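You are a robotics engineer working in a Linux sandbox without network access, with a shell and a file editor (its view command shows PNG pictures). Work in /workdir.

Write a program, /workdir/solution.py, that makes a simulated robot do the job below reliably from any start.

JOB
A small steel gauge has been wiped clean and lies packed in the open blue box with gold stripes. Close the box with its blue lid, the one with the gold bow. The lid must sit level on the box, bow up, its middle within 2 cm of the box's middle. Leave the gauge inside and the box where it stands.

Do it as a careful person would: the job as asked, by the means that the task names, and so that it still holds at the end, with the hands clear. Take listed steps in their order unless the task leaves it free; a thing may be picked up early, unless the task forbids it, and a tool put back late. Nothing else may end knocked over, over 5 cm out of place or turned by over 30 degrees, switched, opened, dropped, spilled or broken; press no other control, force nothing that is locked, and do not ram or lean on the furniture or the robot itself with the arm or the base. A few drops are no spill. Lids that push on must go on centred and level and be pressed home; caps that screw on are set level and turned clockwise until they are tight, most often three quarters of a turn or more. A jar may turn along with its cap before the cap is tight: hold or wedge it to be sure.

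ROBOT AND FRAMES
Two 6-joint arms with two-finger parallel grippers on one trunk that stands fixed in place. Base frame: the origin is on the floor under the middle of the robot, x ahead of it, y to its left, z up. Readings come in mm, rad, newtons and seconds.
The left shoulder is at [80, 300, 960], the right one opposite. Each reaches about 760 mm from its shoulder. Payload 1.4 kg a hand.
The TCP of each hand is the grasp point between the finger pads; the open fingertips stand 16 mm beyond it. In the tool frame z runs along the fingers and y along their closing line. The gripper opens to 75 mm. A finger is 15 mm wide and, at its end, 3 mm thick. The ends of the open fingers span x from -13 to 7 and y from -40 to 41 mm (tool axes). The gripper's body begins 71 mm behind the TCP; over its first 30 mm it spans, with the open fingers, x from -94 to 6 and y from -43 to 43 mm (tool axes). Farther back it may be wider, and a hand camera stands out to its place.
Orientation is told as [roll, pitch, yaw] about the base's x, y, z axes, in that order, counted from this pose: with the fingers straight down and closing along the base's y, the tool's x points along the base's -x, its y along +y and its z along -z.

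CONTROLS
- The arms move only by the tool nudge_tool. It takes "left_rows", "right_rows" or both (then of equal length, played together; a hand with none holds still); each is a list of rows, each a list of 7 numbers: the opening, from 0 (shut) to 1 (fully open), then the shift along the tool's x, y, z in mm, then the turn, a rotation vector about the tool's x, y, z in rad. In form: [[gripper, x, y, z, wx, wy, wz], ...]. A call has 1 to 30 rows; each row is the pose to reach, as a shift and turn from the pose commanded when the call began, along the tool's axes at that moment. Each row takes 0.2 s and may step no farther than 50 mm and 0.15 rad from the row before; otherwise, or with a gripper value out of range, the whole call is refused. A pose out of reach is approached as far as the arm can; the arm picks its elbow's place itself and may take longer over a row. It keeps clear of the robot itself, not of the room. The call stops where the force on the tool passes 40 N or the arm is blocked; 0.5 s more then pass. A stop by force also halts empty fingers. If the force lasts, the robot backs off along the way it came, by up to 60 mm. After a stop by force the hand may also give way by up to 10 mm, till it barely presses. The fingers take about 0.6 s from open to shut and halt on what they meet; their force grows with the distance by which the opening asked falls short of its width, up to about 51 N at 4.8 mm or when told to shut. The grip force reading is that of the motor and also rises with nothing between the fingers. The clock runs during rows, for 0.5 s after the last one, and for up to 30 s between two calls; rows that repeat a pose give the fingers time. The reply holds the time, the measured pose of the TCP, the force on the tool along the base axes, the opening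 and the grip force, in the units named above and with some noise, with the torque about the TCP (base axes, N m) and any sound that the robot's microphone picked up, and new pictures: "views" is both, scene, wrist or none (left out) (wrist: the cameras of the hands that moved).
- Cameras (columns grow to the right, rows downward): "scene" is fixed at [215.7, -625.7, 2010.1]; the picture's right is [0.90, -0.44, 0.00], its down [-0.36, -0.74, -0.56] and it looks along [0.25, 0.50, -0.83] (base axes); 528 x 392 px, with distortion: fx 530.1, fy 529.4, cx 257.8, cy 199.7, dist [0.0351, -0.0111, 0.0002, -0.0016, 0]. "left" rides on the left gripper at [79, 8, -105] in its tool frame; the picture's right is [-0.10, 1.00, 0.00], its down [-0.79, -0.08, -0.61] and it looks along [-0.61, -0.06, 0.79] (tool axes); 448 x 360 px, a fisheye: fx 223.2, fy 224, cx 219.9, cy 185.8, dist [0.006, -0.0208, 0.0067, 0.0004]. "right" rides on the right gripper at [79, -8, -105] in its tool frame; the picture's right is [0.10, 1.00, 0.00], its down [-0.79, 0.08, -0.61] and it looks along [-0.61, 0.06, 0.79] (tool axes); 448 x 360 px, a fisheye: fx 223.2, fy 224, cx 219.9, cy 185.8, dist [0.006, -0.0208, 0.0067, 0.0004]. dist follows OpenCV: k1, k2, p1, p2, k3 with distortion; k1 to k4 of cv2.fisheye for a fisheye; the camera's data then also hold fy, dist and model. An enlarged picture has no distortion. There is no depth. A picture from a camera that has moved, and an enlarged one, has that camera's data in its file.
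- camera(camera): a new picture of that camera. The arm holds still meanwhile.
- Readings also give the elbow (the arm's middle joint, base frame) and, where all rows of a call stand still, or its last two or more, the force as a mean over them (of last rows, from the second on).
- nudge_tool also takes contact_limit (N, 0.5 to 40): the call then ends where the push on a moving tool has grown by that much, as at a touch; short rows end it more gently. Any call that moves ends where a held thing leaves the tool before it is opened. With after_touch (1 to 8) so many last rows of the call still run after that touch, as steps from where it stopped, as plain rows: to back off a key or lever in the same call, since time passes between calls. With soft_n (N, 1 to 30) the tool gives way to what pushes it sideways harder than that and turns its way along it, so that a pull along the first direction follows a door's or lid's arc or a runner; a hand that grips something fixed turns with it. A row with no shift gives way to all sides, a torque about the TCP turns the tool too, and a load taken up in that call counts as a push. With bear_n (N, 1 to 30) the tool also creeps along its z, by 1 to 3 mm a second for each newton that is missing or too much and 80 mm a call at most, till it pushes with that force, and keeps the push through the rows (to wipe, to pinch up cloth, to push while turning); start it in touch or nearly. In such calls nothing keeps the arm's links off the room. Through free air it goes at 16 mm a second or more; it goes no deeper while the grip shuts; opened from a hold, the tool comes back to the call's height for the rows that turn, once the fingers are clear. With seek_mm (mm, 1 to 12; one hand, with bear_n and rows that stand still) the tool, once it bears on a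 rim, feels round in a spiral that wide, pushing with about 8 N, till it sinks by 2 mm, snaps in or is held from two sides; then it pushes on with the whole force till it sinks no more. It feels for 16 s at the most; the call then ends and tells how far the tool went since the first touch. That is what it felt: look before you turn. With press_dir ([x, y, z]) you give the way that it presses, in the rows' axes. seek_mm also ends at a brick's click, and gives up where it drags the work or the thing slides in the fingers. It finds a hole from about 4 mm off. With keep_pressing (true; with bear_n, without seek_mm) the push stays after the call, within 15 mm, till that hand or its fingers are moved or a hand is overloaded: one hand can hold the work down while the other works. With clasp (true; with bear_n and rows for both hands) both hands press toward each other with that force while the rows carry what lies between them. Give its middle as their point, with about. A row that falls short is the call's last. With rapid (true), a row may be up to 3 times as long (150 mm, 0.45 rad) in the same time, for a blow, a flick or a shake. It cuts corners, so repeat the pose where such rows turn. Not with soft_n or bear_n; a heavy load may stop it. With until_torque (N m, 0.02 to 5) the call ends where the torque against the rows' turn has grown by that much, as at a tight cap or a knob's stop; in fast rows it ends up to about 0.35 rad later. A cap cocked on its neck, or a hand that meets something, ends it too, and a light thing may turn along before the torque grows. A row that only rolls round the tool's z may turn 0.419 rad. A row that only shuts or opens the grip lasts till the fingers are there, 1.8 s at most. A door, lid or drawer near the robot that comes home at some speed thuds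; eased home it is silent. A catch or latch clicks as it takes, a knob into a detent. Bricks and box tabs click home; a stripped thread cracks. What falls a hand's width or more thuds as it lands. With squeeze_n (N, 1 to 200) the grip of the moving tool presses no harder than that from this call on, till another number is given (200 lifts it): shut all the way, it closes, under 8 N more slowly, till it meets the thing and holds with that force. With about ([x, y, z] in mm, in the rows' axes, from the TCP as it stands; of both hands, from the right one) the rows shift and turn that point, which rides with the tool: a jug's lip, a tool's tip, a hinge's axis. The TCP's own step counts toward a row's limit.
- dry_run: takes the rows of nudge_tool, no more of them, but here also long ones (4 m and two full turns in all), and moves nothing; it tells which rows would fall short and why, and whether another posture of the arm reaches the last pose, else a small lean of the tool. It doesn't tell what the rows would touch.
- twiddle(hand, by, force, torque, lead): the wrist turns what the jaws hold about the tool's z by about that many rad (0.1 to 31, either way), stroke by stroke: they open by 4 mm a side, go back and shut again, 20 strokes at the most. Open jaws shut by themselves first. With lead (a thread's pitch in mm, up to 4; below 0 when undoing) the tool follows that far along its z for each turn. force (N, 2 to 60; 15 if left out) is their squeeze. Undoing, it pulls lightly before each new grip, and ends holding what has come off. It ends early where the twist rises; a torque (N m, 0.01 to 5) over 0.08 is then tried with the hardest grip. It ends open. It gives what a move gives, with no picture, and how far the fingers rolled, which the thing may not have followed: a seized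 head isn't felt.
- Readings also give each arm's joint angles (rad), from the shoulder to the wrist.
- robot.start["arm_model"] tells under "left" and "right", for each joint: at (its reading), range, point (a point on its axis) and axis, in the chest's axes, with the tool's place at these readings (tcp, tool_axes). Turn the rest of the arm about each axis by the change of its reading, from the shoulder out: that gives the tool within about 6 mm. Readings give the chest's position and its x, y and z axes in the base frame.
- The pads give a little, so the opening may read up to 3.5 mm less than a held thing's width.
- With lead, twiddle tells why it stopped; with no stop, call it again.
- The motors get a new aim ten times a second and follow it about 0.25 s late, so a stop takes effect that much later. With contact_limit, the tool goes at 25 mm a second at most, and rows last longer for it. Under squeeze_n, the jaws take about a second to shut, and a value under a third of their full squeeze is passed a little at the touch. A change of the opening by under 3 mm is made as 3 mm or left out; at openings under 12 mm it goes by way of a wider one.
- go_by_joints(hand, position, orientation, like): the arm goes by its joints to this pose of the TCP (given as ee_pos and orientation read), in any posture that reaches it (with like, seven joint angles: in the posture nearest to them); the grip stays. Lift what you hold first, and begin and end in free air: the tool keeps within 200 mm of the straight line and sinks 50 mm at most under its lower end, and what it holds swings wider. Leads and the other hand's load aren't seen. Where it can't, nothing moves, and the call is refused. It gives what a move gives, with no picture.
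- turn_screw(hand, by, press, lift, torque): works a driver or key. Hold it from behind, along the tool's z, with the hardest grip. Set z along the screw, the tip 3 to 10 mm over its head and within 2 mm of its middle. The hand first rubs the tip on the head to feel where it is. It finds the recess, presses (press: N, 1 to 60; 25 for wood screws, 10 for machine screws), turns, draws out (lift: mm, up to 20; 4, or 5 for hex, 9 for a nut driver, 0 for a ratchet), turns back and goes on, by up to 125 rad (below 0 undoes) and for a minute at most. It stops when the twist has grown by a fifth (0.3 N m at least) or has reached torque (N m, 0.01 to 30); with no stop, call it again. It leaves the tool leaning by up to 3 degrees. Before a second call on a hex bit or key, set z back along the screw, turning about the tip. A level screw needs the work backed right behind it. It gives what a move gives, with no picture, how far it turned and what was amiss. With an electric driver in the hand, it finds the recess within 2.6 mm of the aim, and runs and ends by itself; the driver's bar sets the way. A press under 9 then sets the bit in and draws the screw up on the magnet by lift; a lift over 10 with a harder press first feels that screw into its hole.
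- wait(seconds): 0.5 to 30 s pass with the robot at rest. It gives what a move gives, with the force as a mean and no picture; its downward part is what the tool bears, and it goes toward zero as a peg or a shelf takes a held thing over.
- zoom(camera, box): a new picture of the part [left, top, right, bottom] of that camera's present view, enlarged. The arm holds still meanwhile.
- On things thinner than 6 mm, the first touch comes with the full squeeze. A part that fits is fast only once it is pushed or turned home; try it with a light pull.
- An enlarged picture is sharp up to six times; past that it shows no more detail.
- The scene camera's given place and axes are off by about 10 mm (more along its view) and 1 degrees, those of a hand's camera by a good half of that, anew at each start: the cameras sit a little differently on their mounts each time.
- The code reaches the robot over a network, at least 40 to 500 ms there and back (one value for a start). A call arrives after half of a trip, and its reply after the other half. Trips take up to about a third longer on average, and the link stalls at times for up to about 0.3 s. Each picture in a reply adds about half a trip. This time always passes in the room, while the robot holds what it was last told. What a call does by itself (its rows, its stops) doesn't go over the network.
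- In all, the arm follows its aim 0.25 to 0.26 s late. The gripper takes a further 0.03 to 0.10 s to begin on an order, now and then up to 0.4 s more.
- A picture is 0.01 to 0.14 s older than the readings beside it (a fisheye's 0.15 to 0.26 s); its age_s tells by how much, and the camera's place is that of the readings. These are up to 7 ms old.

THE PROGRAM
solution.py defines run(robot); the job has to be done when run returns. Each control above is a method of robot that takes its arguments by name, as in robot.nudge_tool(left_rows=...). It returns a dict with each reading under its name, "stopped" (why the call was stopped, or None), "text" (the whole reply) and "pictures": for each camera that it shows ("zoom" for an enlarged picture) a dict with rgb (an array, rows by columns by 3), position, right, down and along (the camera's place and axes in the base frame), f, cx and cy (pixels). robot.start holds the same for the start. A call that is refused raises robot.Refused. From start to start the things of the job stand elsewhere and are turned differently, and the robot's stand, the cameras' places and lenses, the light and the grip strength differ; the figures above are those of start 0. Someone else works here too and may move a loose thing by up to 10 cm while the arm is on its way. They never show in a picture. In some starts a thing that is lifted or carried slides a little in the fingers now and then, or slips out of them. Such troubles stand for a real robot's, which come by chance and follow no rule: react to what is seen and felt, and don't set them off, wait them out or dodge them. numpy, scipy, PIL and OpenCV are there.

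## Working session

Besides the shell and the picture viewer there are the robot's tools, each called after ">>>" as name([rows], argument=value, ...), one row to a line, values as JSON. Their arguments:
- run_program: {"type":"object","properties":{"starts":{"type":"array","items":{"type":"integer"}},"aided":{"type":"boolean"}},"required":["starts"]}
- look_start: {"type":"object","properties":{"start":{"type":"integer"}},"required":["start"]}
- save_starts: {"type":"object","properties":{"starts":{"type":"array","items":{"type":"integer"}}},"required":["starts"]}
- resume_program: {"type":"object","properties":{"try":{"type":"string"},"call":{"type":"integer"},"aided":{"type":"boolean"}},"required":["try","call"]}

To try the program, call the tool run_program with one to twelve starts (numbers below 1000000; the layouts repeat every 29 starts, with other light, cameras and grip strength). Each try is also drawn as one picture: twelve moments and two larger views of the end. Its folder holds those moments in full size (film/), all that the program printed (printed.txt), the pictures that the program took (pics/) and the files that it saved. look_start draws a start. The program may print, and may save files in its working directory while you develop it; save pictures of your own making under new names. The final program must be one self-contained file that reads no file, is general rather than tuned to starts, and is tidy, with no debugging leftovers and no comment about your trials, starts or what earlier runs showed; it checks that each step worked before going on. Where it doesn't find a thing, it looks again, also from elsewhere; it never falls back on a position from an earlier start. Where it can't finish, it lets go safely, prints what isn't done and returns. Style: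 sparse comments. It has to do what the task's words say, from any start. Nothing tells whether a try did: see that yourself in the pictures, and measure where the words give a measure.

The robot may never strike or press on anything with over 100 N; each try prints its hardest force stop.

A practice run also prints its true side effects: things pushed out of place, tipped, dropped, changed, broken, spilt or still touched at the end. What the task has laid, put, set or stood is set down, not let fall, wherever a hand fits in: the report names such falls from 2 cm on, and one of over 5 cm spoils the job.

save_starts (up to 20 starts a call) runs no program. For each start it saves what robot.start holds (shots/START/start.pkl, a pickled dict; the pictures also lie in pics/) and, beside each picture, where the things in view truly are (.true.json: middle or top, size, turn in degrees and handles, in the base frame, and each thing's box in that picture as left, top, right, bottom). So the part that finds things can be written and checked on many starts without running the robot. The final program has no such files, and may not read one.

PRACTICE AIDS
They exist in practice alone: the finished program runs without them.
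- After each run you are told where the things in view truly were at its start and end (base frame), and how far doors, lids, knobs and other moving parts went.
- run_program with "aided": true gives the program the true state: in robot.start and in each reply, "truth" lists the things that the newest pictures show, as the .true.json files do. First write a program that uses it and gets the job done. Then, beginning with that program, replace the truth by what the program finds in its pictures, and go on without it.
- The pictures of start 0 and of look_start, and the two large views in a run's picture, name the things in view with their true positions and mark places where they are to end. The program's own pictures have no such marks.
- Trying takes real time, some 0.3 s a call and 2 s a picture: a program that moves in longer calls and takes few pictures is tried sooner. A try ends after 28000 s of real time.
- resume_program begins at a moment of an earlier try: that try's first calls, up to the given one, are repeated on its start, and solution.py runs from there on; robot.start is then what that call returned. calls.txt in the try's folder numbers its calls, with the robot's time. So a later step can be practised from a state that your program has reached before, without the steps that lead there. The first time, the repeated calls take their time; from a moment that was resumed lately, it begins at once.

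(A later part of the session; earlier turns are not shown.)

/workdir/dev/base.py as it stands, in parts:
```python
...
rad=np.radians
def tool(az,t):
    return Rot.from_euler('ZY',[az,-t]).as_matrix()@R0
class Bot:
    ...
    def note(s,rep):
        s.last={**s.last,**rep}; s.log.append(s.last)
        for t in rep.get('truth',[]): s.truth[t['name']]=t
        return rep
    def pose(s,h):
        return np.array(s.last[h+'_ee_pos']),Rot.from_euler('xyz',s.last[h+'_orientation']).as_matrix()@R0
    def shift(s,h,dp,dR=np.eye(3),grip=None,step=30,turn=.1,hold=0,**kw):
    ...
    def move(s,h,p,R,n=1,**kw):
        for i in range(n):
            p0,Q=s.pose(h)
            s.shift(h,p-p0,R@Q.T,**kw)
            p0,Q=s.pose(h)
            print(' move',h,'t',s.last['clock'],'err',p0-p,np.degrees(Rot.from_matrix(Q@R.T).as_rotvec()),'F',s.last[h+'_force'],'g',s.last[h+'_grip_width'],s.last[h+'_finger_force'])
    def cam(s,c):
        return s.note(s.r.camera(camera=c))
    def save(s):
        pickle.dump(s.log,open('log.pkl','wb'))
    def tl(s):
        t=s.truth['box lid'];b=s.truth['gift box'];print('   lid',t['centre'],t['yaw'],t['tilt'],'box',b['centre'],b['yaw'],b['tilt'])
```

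>>> run_program(starts=[21], aided=true)

```text
start 21: the program ran to its end; ended at 20 s after 21 calls; force stops 0; side effects: gift box lid is still touched; picture: runs/006_start21/film.png
truly, at the start (base frame, mm): box lid middle [585.0, -202.0, 926.0], turned -24.0 degrees; gift box middle [586.0, 150.0, 948.0], turned 90.0 degrees; round-nose pliers middle [710.0, 310.0, 905.0], turned -175.0 degrees; resin pendant middle [696.0, -140.0, 902.0], turned 90.0 degrees; flat-nose pliers middle [714.0, 228.0, 905.0], turned 170.0 degrees; flat-nose pliers moving handle middle [724.0, 200.0, 905.0], turned to 5.0 degrees (shut 0.0, open 30.0); dice keyring middle [776.0, -322.0, 909.0], turned 83.0 degrees; resin bear keyring middle [782.0, -260.0, 915.0], turned 83.0 degrees; resin pendant middle [771.0, -140.0, 902.0], turned 90.0 degrees; composing table bead cupboard door middle [474.0, 325.0, 485.0], turned to 0.0 degrees (shut 0.0, open 105.0); composing table cord cupboard door middle [474.0, -225.0, 485.0], turned to 0.0 degrees (shut 0.0, open 105.0); flower charm middle [779.0, -446.0, 904.0], turned 89.0 degrees; star charm middle [779.0, -508.0, 904.0], turned 99.0 degrees
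truly, at the end (base frame, mm): box lid middle [585.0, -202.0, 1031.0], turned -33.0 degrees; gift box middle [586.0, 150.0, 948.0], turned 90.0 degrees; resin pendant middle [696.0, -140.0, 902.0], turned 90.0 degrees; resin pendant middle [771.0, -140.0, 902.0], turned 90.0 degrees; resin bear keyring middle [782.0, -260.0, 915.0], turned 83.0 degrees; dice keyring middle [776.0, -322.0, 909.0], turned 83.0 degrees; round-nose pliers middle [710.0, 310.0, 905.0], turned -175.0 degrees; flat-nose pliers middle [714.0, 228.0, 905.0], turned 170.0 degrees; flat-nose pliers moving handle middle [724.0, 200.0, 905.0], turned to 5.0 degrees (shut 0.0, open 30.0); bead mat middle [786.0, 50.0, 902.0], turned 90.0 degrees; composing table bead cupboard door middle [474.0, 325.0, 485.0], turned to 0.0 degrees (shut 0.0, open 105.0); heart charm middle [779.0, -570.0, 904.0], turned 100.0 degrees
truly, parts that move: flat-nose pliers moving handle turns from 0 (shut) to 30 (open) degrees: 5 at the start, 5 to 5 on the way, 5 at the end; composing table bead cupboard door turns from 0 (shut) to 105 (open) degrees: 0 at the start, 0 to 0 on the way, 0 at the end; composing table cord cupboard door turns from 0 (shut) to 105 (open) degrees: 0 at the start, 0 to 0 on the way, 0 at the end
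 move right t 1.4 err [-2.3 -0.3 -5.6] [-0.    0.8   0.06] F [-0.8, -0.4, -2.8] g 75.1 0.1
 move right t 4.0 err [0.81 1.1  7.8 ] [-0.05 -0.75  0.13] F [-7.5, -4.3, -4.7] g 75.1 0.1
 move right t 4.8 err [2.11 0.9  5.3 ] [ 0.39 -0.83  0.2 ] F [-0.4, 0.3, 2.0] g 75.1 0.1
 move right t 5.9 err [-4.53 -1.63 -5.  ] [-0.31  0.87 -0.46] F [-6.1, -2.1, -2.0] g 75.1 0.0
 move right t 6.7 err [-0.33 -0.53 -1.  ] [-0.1  -0.04 -0.27] F [-5.1, -1.5, -2.0] g 75.1 0.1
 move right t 8.2 err [1.8 1.1 5.5] [ 0.17 -0.6   0.08] F [-3.9, 0.2, 1.2] g 75.1 0.0
 move right t 8.9 err [ 0.8 -0.7  0.4] [-0.06 -0.31  0.25] F [-0.7, 0.3, 1.3] g 75.1 0.0
   lid [585.0, -202.0, 926.0] -24.0 0 box [586.0, 150.0, 948.0] 90.0 0
 move right t 10.0 err [0.4 0.2 2.9] [-0.08  0.27  0.18] F [-0.8, -0.3, 1.4] g 75.1 0.1
 move right t 10.8 err [-0.8  0.5 -1.5] [-0.15  0.3   0.09] F [-2.2, -0.9, 1.1] g 75.1 0.0
   lid [585.0, -202.0, 926.0] -24.0 0 box [586.0, 150.0, 948.0] 90.0 0
clock: 14.5
left_ee_pos: [393.5, 300.0, 890.2]
left_orientation: [0.005, 0.016, -0.007]
left_force: [-0.9, 0.0, -0.3]
left_mean force: [-0.01, -0.01, 0.09]
left_wrist_torque: [0.0, 0.02, 0.0]
left_grip_width: 75.1
left_finger_force: 0.0
left_joint angles: [0.002, 0.464, 0.0, 1.614, 1.08, 1.576, -0.005]
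left_elbow: [197.9, 300.0, 1196.0]
right_ee_pos: [585.2, -202.6, 946.8]
right_orientation: [0.0, -0.874, -0.42]
right_force: [0.4, 0.4, 1.1]
right_mean force: [-0.06, -0.06, 1.0]
right_wrist_torque: [-0.09, 0.13, 0.04]
right_grip_width: 17.6
right_finger_force: 23.5
right_joint angles: [0.307, 0.552, 0.0, 1.429, 0.433, 2.107, 0.52]
right_elbow: [211.1, -251.9, 1185.0]
right joints allow a turn about the tool's z of: [1.571, -2.618]
chest position: [-0.1, -0.0, 960.0]
chest axes: [[1.0, 0.0, 0.0], [0.0, 1.0, 0.0], [0.0, 0.0, 1.0]]
   lid [586.0, -203.0, 926.0] -31.0 0 box [586.0, 150.0, 948.0] 90.0 0
 move right t 16.0 err [ -0.8  -1.  -12.3] [-0.36  1.13 -0.01] F [-3.3, -0.6, -2.4] g 17.3 21.3
 move right t 17.0 err [-0.8  0.4 -3.9] [-0.29  1.1   0.14] F [0.8, 0.3, -1.7] g 17.3 21.5
   lid [585.0, -202.0, 957.0] -32.0 1 box [586.0, 150.0, 948.0] 90.0 0
 move right t 18.5 err [ 0.1  0.  10.1] [ 0.73 -1.88 -0.01] F [-2.6, -2.0, -1.9] g 17.3 21.0
 move right t 19.3 err [-0.6 -1.   0.6] [ 0.09  0.19 -0.01] F [-0.8, -0.2, 0.0] g 17.3 21.3
   lid [585.0, -202.0, 1031.0] -33.0 2 box [586.0, 150.0, 948.0] 90.0 0
```

```bash
cd /workdir; cat > dev/mont.py <<'E'
import sys,numpy as np
from PIL import Image, ImageDraw
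def mont(files,out,cols=3,scale=1):
    ims=[Image.open(f).convert('RGB') if isinstance(f,str) else Image.fromarray(f) for f in files]
    W=max(i.width for i in ims);H=max(i.height for i in ims)
    rows=(len(ims)+cols-1)//cols
    M=Image.new('RGB',(W*cols,H*rows))
    for k,(i,f) in enumerate(zip(ims,files)):
        if isinstance(f,str): ImageDraw.Draw(i).text((3,3),f.split('/')[-1],fill=(255,0,255))
        M.paste(i,(W*(k%cols),H*(k//cols)))
    if scale!=1: M=M.resize((int(M.width*scale),int(M.height*scale)),Image.LANCZOS)
    M.save(out)
if __name__=='__main__':
    mont(sys.argv[3:],'dev/m.png',int(sys.argv[1]),float(sys.argv[2]))
E
ls runs/006_start21 runs/006_start21/pics | tr '\n' ' '; python3 dev/mont.py 3 1 $(ls runs/006_start21/pics/*.png | grep -v 000_)
```

```text
runs/006_start21: calls.txt film film.png log.pkl pics printed.txt solution.py  runs/006_start21/pics: 000_left.json 000_left.png 000_right.json 000_right.png 000_scene.json 000_scene.png 004_right.json 004_right.png 008_right.json 008_right.png 011_right.json 011_right.png 014_right.json 014_right.png 016_right.json 016_right.png 016_scene.json 016_scene.png 019_right.json 019_right.png 022_right.json 022_right.png 023_scene.json 023_scene.png 
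```

View /workdir/dev/m.png

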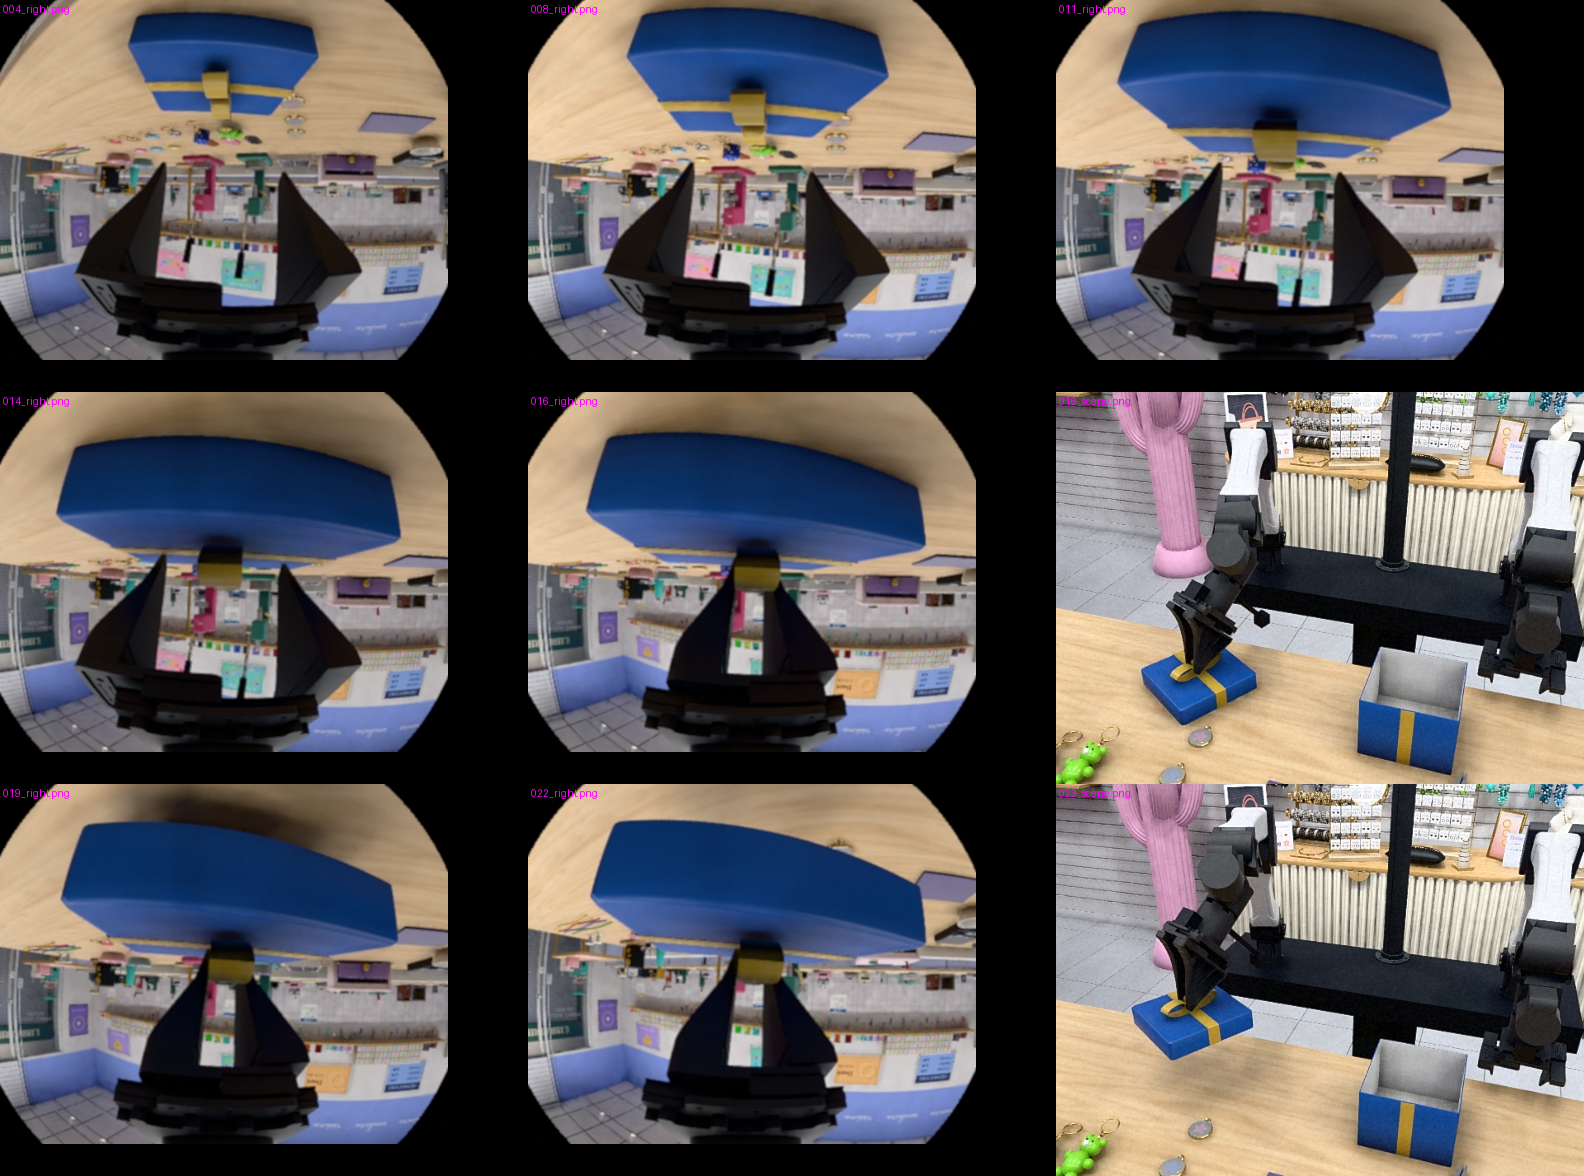

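```bash
cd /workdir; cat > dev/t2.py <<'E'
def proj(p,X):
    d=np.array(X)-p['position']; z=d@p['along']
    return np.array([p['cx']+p['f']*(d@p['right'])/z,p['cy']+p['f']*(d@p['down'])/z]),z
def zoom(b,X,w):
    p=b.r.start['pictures']['scene']
    u,z=proj(p,X); h=w*p['f']/z
    b.note(b.r.zoom(camera='scene',box=[max(0,int(u[0]-h*4/3)),max(0,int(u[1]-h)),min(528,int(u[0]+h*4/3)),min(392,int(u[1]+h))]))
def run(robot):
    b=Bot(robot); h='left'
    L=b.truth['box lid']; c=np.array(L['centre']); az=rad(L['yaw']); B=np.array(b.truth['gift box']['centre'])
    zoom(b,B,90); zoom(b,c,75)
    for s,y in (('left',1),('right',-1)):
        p,R=b.pose(s)
        b.move(s,p+[0,0,100],R)
        b.move(s,np.array([380,220*y,1080.]),tool(-.3*y,rad(30))); b.cam(s)
    b.move('right',np.array([560,-260,1000.]),tool(rad(60),rad(60)),n=2); b.cam('right')
    Rg=tool(az,rad(55)); u=np.array([np.cos(az),np.sin(az),0])
    k=np.array([c[0],c[1],952.])
    b.move(h,np.array([B[0]-60,B[1],1080]),Rg,n=1); b.cam(h)
    b.move(h,k-60*u+[0,0,110],Rg,n=1)
    b.move(h,k-50*u+[0,0,60],Rg,n=2); b.cam(h)
    b.move(h,k+[0,0,15],Rg,n=2,step=10); b.cam(h); b.cam('right'); b.tl()
    b.move(h,k+[0,0,-4],Rg,n=2,step=10); b.cam(h); b.cam('right'); b.tl()
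    b.shift(h,[0,0,0],grip=0,hold=2,squeeze_n=25,views='wrist'); b.tl()
    b.move(h,k+[0,0,30],Rg,n=1,step=10); b.cam(h); b.tl()
    b.move(h,k+[0,0,130],Rg,n=2,step=20); b.cam(h); b.cam('right'); b.tl()
    b.move('right',np.array([600,-160,985.]),tool(rad(70),rad(65)),n=2); b.cam('right')
    b.note(robot.zoom(camera='right',box=[130,150,330,300]))
    b.move(h,np.array([B[0],B[1],1065]),Rg,n=2,step=20); b.cam(h); b.cam('right'); b.tl()
    b.save()
E
cat dev/base.py dev/t2.py > solution.py
```

```text
(no output)
```

>>> run_program(starts=[34], aided=true)

```text
start 34: the program ran to its end; ended at 52 s after 40 calls; force stops 0; side effects: pliers flat was pushed out of place; gift box was pushed out of place; gift box lid is still touched; picture: runs/007_start34/film.png
truly, at the start (base frame, mm): box lid middle [598.0, -8.0, 926.0], turned 0.0 degrees; gift box middle [622.0, 150.0, 948.0], turned 90.0 degrees; lobe gauge middle [611.0, 150.0, 907.0], turned 90.0 degrees; round-nose pliers middle [746.0, 310.0, 905.0], turned -175.0 degrees; round-nose pliers moving handle middle [768.0, 285.0, 905.0], turned to 5.0 degrees (shut 0.0, open 30.0); resin pendant middle [732.0, -140.0, 902.0], turned 90.0 degrees; flat-nose pliers middle [750.0, 228.0, 905.0], turned 170.0 degrees; flat-nose pliers moving handle middle [760.0, 200.0, 905.0], turned to 5.0 degrees (shut 0.0, open 30.0); composing table bead cupboard door middle [524.0, 325.0, 485.0], turned to 0.0 degrees (shut 0.0, open 105.0); composing table cord cupboard door middle [524.0, -225.0, 485.0], turned to 0.0 degrees (shut 0.0, open 105.0); resin pendant middle [807.0, -140.0, 902.0], turned 90.0 degrees
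truly, at the end (base frame, mm): box lid middle [611.0, 158.0, 1025.0], turned -9.0 degrees; gift box middle [637.0, 227.0, 948.0], turned 80.0 degrees; resin pendant middle [732.0, -140.0, 902.0], turned 90.0 degrees; flat-nose pliers moving handle middle [762.0, 219.0, 905.0], turned to 2.4 degrees (shut 0.0, open 30.0); flat-nose pliers middle [765.0, 248.0, 905.0], turned 139.0 degrees; resin pendant middle [807.0, -140.0, 902.0], turned 90.0 degrees; round-nose pliers moving handle middle [768.0, 285.0, 905.0], turned to 5.0 degrees (shut 0.0, open 30.0); bead mat middle [822.0, 50.0, 902.0], turned 90.0 degrees; resin bear keyring middle [832.0, -260.0, 915.0], turned 83.0 degrees; resin pendant middle [882.0, -140.0, 902.0], turned 90.0 degrees; dice keyring middle [826.0, -322.0, 909.0], turned 83.0 degrees; weighing dish middle [912.0, 170.0, 914.0], turned 90.0 degrees; swivel clasp middle [829.0, -384.0, 903.0], turned 84.0 degrees; leather fob middle [950.0, -240.0, 902.0], turned -175.0 degrees; flower charm middle [829.0, -446.0, 904.0], turned 89.0 degrees; leather fob middle [950.0, -295.0, 902.0], turned -173.0 degrees
truly, parts that move: round-nose pliers moving handle turns from 0 (shut) to 30 (open) degrees: 5 at the start, 5 to 5 on the way, 5 at the end; flat-nose pliers moving handle turns from 0 (shut) to 30 (open) degrees: 5 at the start, 2.4 to 5 on the way, 2.4 at the end; composing table bead cupboard door turns from 0 (shut) to 105 (open) degrees: 0 at the start, 0 to 0 on the way, 0 at the end; composing table cord cupboard door turns from 0 (shut) to 105 (open) degrees: 0 at the start, 0 to 0 on the way, 0 at the end
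 move left t 2.8 err [-0.7 -0.5 -2. ] [ 0.   0.4 -0. ] F [-3.5, 0.2, -2.6] g 75.0 0.1
 move left t 5.0 err [-0.1  0.9  1.2] [0.06 0.2  0.57] F [5.4, -0.1, 5.1] g 75.0 0.1
 move right t 7.3 err [ 0.1 -0.7 -5.5] [-0.    0.63  0.  ] F [-1.6, -0.6, -1.3] g 75.0 0.1
 move right t 9.6 err [-1.2 -0.6  3.8] [ 0.02 -0.08 -0.57] F [-0.2, -1.0, -0.2] g 75.0 0.1
 move right t 13.1 err [0.6 3.2 5.4] [-0.27 -0.93  0.24] F [-8.5, 3.3, -2.5] g 75.0 0.1
 move right t 14.3 err [-0.4  1.2  0.3] [0.02 0.39 0.07] F [-6.7, 3.3, -1.8] g 75.0 0.1
 move left t 17.2 err [-4.3  0.3  3.2] [ 0.07 -0.   -0.36] F [-6.3, 2.8, -4.3] g 75.0 0.0
 move left t 19.9 err [4.7 1.1 4.4] [-0.62 -0.81 -0.55] F [-6.6, 7.5, -5.8] g 75.0 0.1
 move left t 21.2 err [ 1.4 -1.2 -1.1] [0.33 0.28 0.35] F [6.4, -5.8, 2.6] g 75.0 0.0
 move left t 22.3 err [-0.8 -0.6 -9.7] [0.7  0.68 0.18] F [5.5, -4.4, 0.7] g 75.0 0.1
 move left t 25.2 err [-1.5 -0.6 12.7] [-0.6  -1.21  0.3 ] F [-5.5, 4.7, -0.8] g 75.0 0.0
 move left t 26.6 err [ 0.5 -0.8  2.6] [-0.39 -0.29 -0.28] F [-11.9, 7.9, -3.2] g 75.0 0.0
   lid [598.0, -8.0, 926.0] 0.0 0 box [622.0, 150.0, 948.0] 90.0 0
 move left t 29.1 err [10.8 -7.7 16.1] [-2.61 -3.48  0.01] F [6.8, -5.3, 4.9] g 75.0 0.1
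 move left t 30.7 err [ 7.6 -4.7 14.7] [-2.13 -2.77  0.56] F [5.4, -4.5, 5.7] g 75.0 0.1
   lid [598.0, -8.0, 926.0] 0.0 0 box [622.0, 150.0, 948.0] 90.0 0
   lid [596.0, 3.0, 926.0] -7.0 0 box [622.0, 150.0, 948.0] 90.0 0
 move left t 38.1 err [ -5.7   4.5 -14. ] [1.39 2.27 0.02] F [-6.8, 4.5, -0.5] g 17.6 22.0
   lid [583.0, 11.0, 933.0] -8.0 4 box [622.0, 151.0, 948.0] 90.0 0
 move left t 40.4 err [ -6.9   4.1 -66.1] [ 2.25  3.02 -0.82] F [-7.5, 4.9, -1.6] g 17.6 22.1
 move left t 41.5 err [ -9.6   6.6 -88.8] [ 4.33  5.56 -0.58] F [-30.4, 21.9, -11.8] g 17.6 22.2
   lid [568.0, 22.0, 938.0] -9.0 8 box [622.0, 158.0, 948.0] 85.0 0
 move right t 44.8 err [-0.6 -2.9  2. ] [-0.39  0.01 -0.47] F [-10.7, 0.6, -1.6] g 75.0 0.1
 move right t 45.8 err [ 1.2 -0.4  0.7] [ 0.15 -0.18  0.16] F [-1.7, -0.3, -0.2] g 75.0 0.2
 move left t 49.8 err [ 1.1 -0.5 -3.4] [0.94 1.07 0.1 ] F [5.6, -2.3, 3.0] g 17.6 22.3
 move left t 50.9 err [-0.6  1.   0.9] [ 0.17  0.17 -0.28] F [7.0, -2.6, 2.9] g 17.6 21.7
   lid [611.0, 158.0, 1025.0] -9.0 2 box [637.0, 227.0, 948.0] 80.0 0
```

View /workdir/runs/007_start34/film.png

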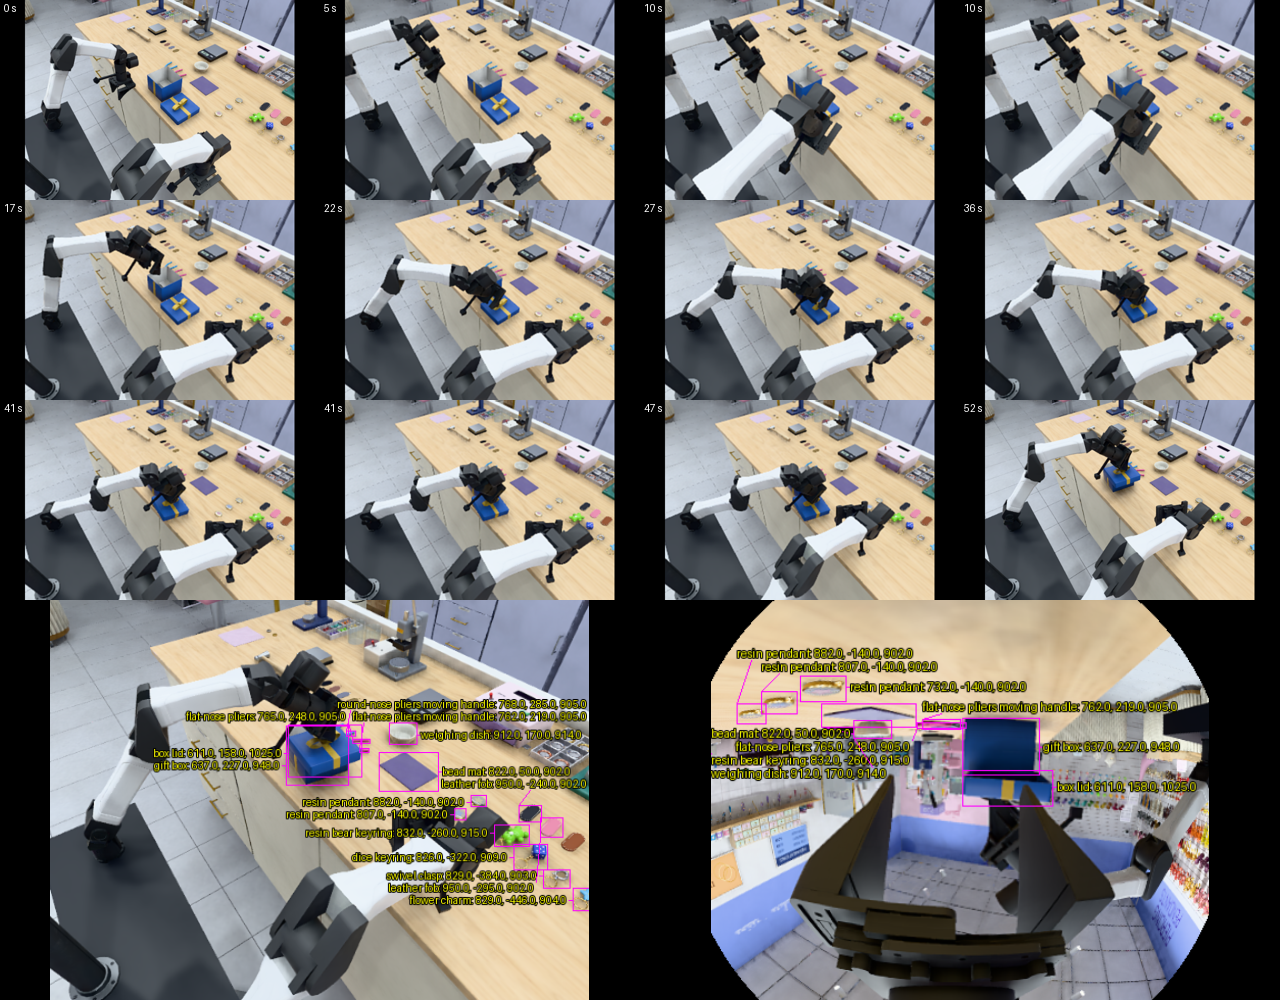

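```bash
cd /workdir; python3 dev/mont.py 4 0.85 $(ls runs/007_start34/pics/*.png | grep -v 000_)
```

```text
(no output)
```

View /workdir/dev/m.png

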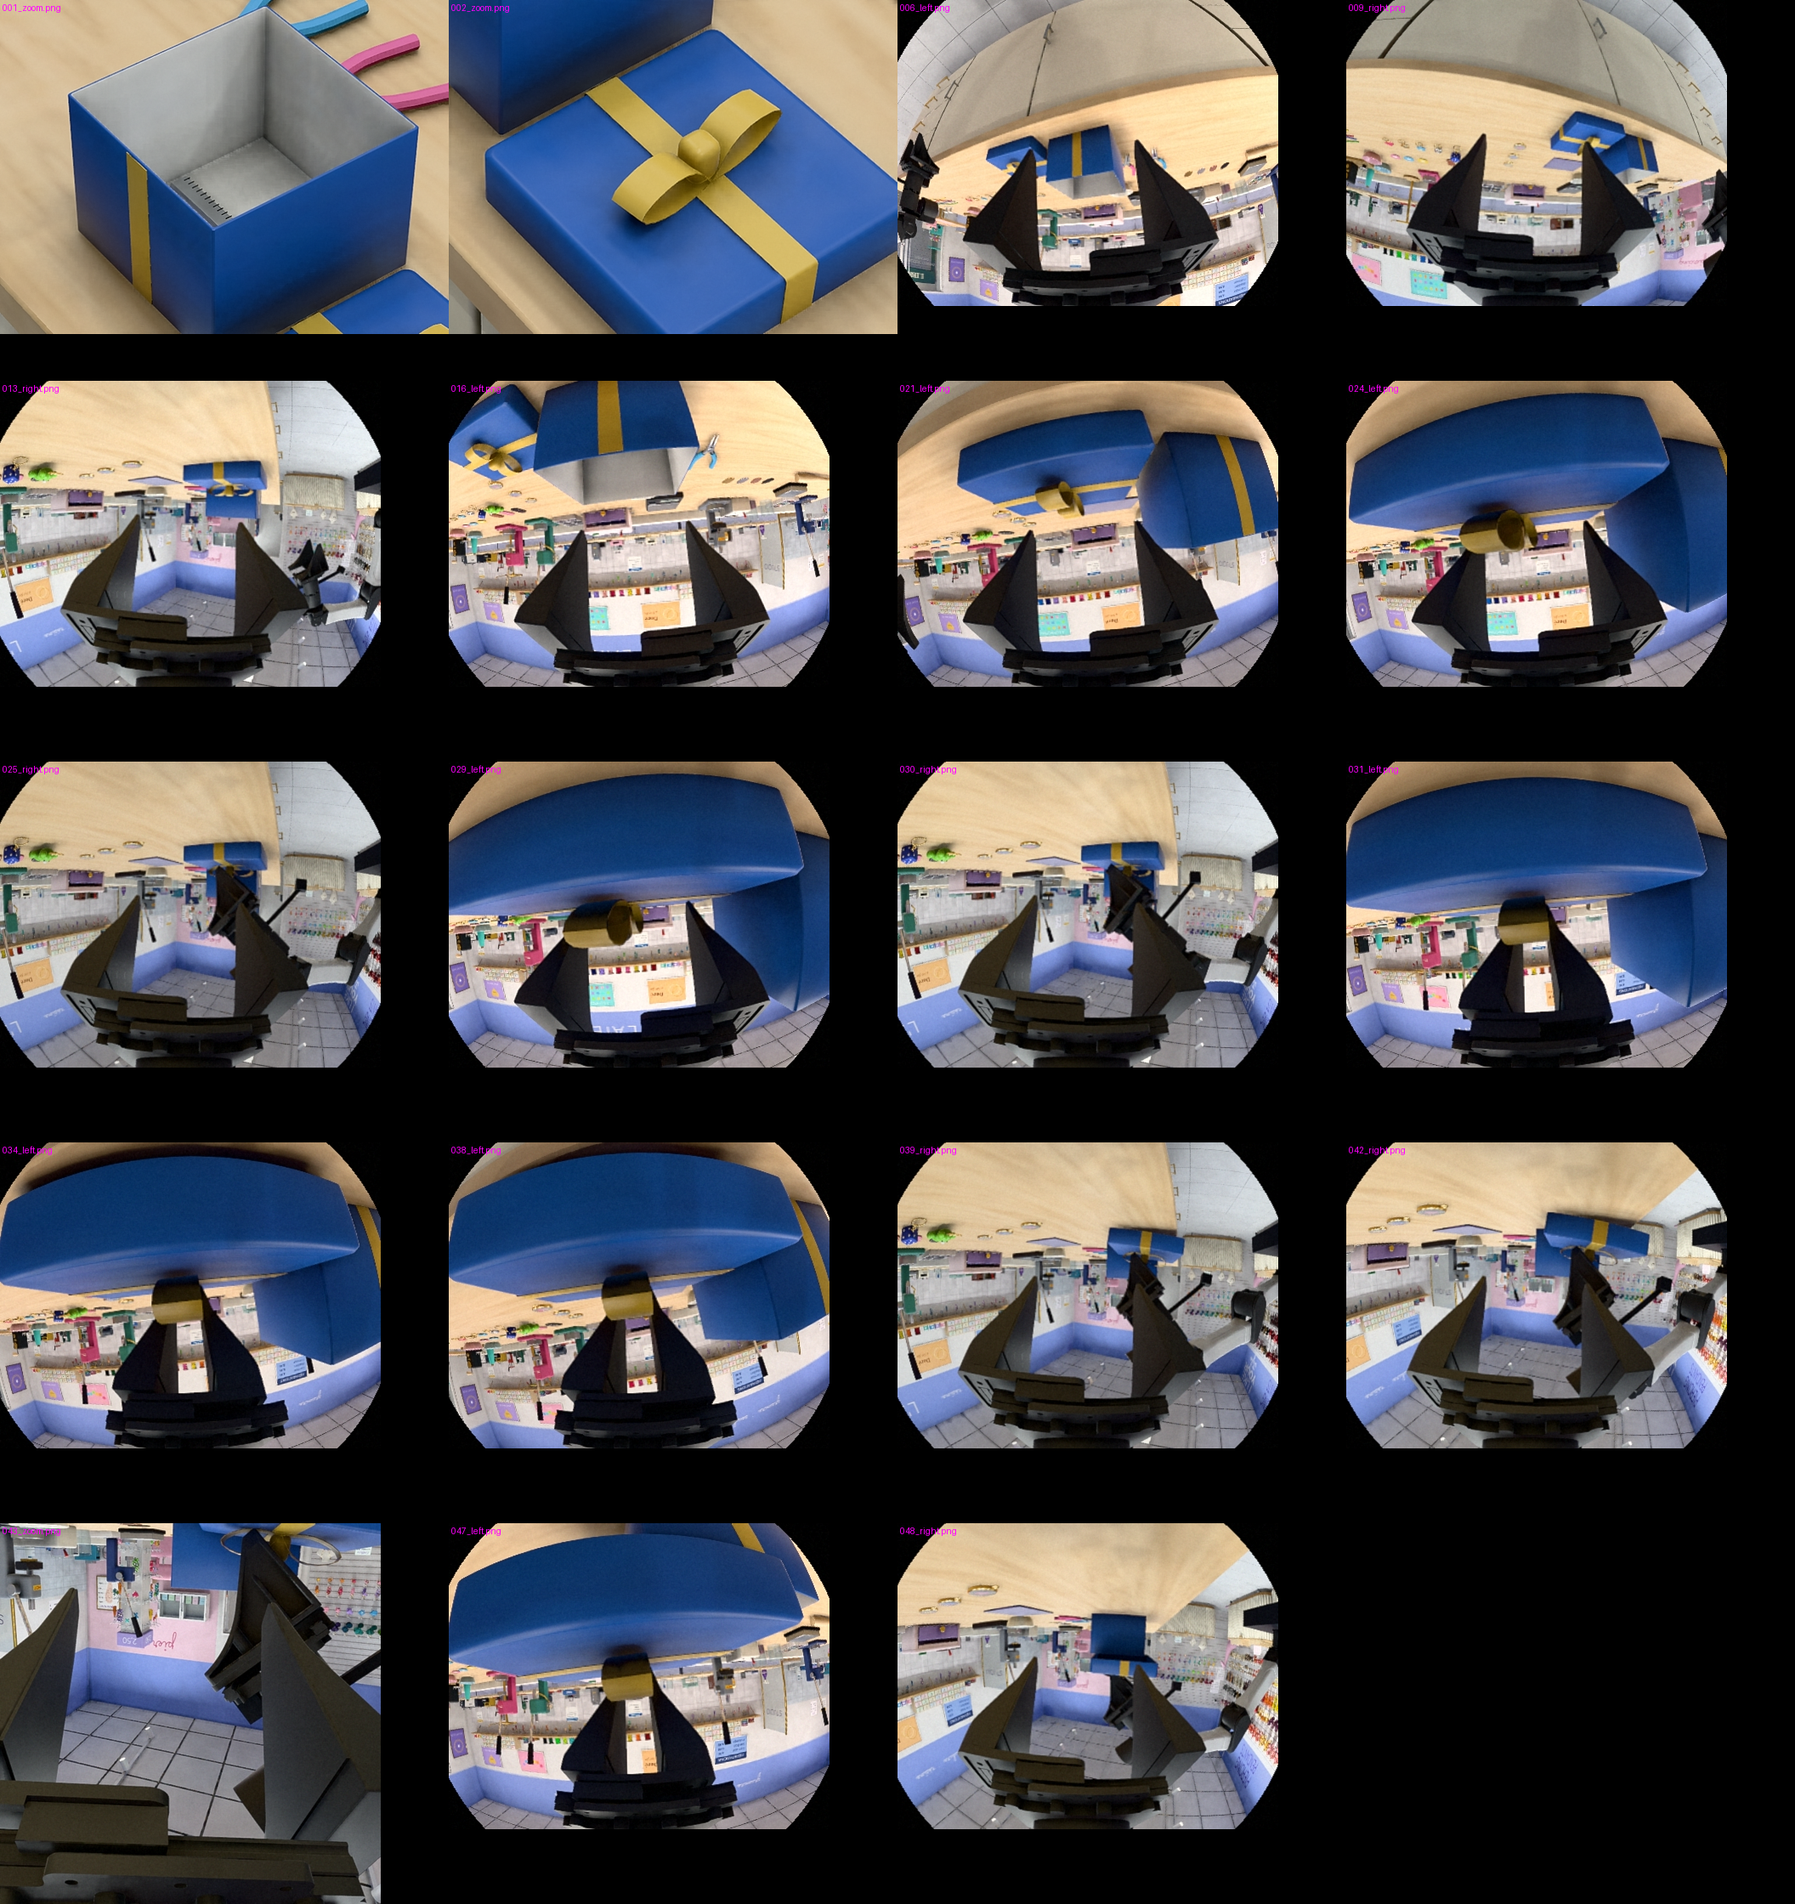

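```bash
cd /workdir; python3 - <<'E'
from PIL import Image
d='runs/007_start34/pics/'
a=Image.open(d+'001_zoom.png').crop((60,80,300,300)).resize((720,660),Image.NEAREST)
b=Image.open(d+'048_right.png').crop((200,90,330,209)).resize((720,660),Image.BICUBIC)
M=Image.new('RGB',(1440,660));M.paste(a,(0,0));M.paste(b,(720,0));M.save('dev/m.png')
E
cat runs/007_start34/pics/043_zoom.json; echo; cat runs/007_start34/pics/042_right.json
```

```text
{"position": [565.3, -283.4, 957.6], "right": [-0.9498, 0.2992, -0.0918], "down": [-0.152, -0.1848, 0.9709], "along": [0.2736, 0.9362, 0.2211], "f": 419.0, "cx": 197.3, "cy": 131.1, "age_s": 0.236}
{"position": [565.2, -283.4, 957.6], "right": [-0.9497, 0.2993, -0.0917], "down": [-0.152, -0.1848, 0.9709], "along": [0.2737, 0.9361, 0.221], "f": 223.2, "cx": 219.9, "cy": 185.8, "fy": 224.0, "dist": [0.006, -0.0208, 0.0067, 0.0004], "model": "fisheye", "age_s": 0.243}
```

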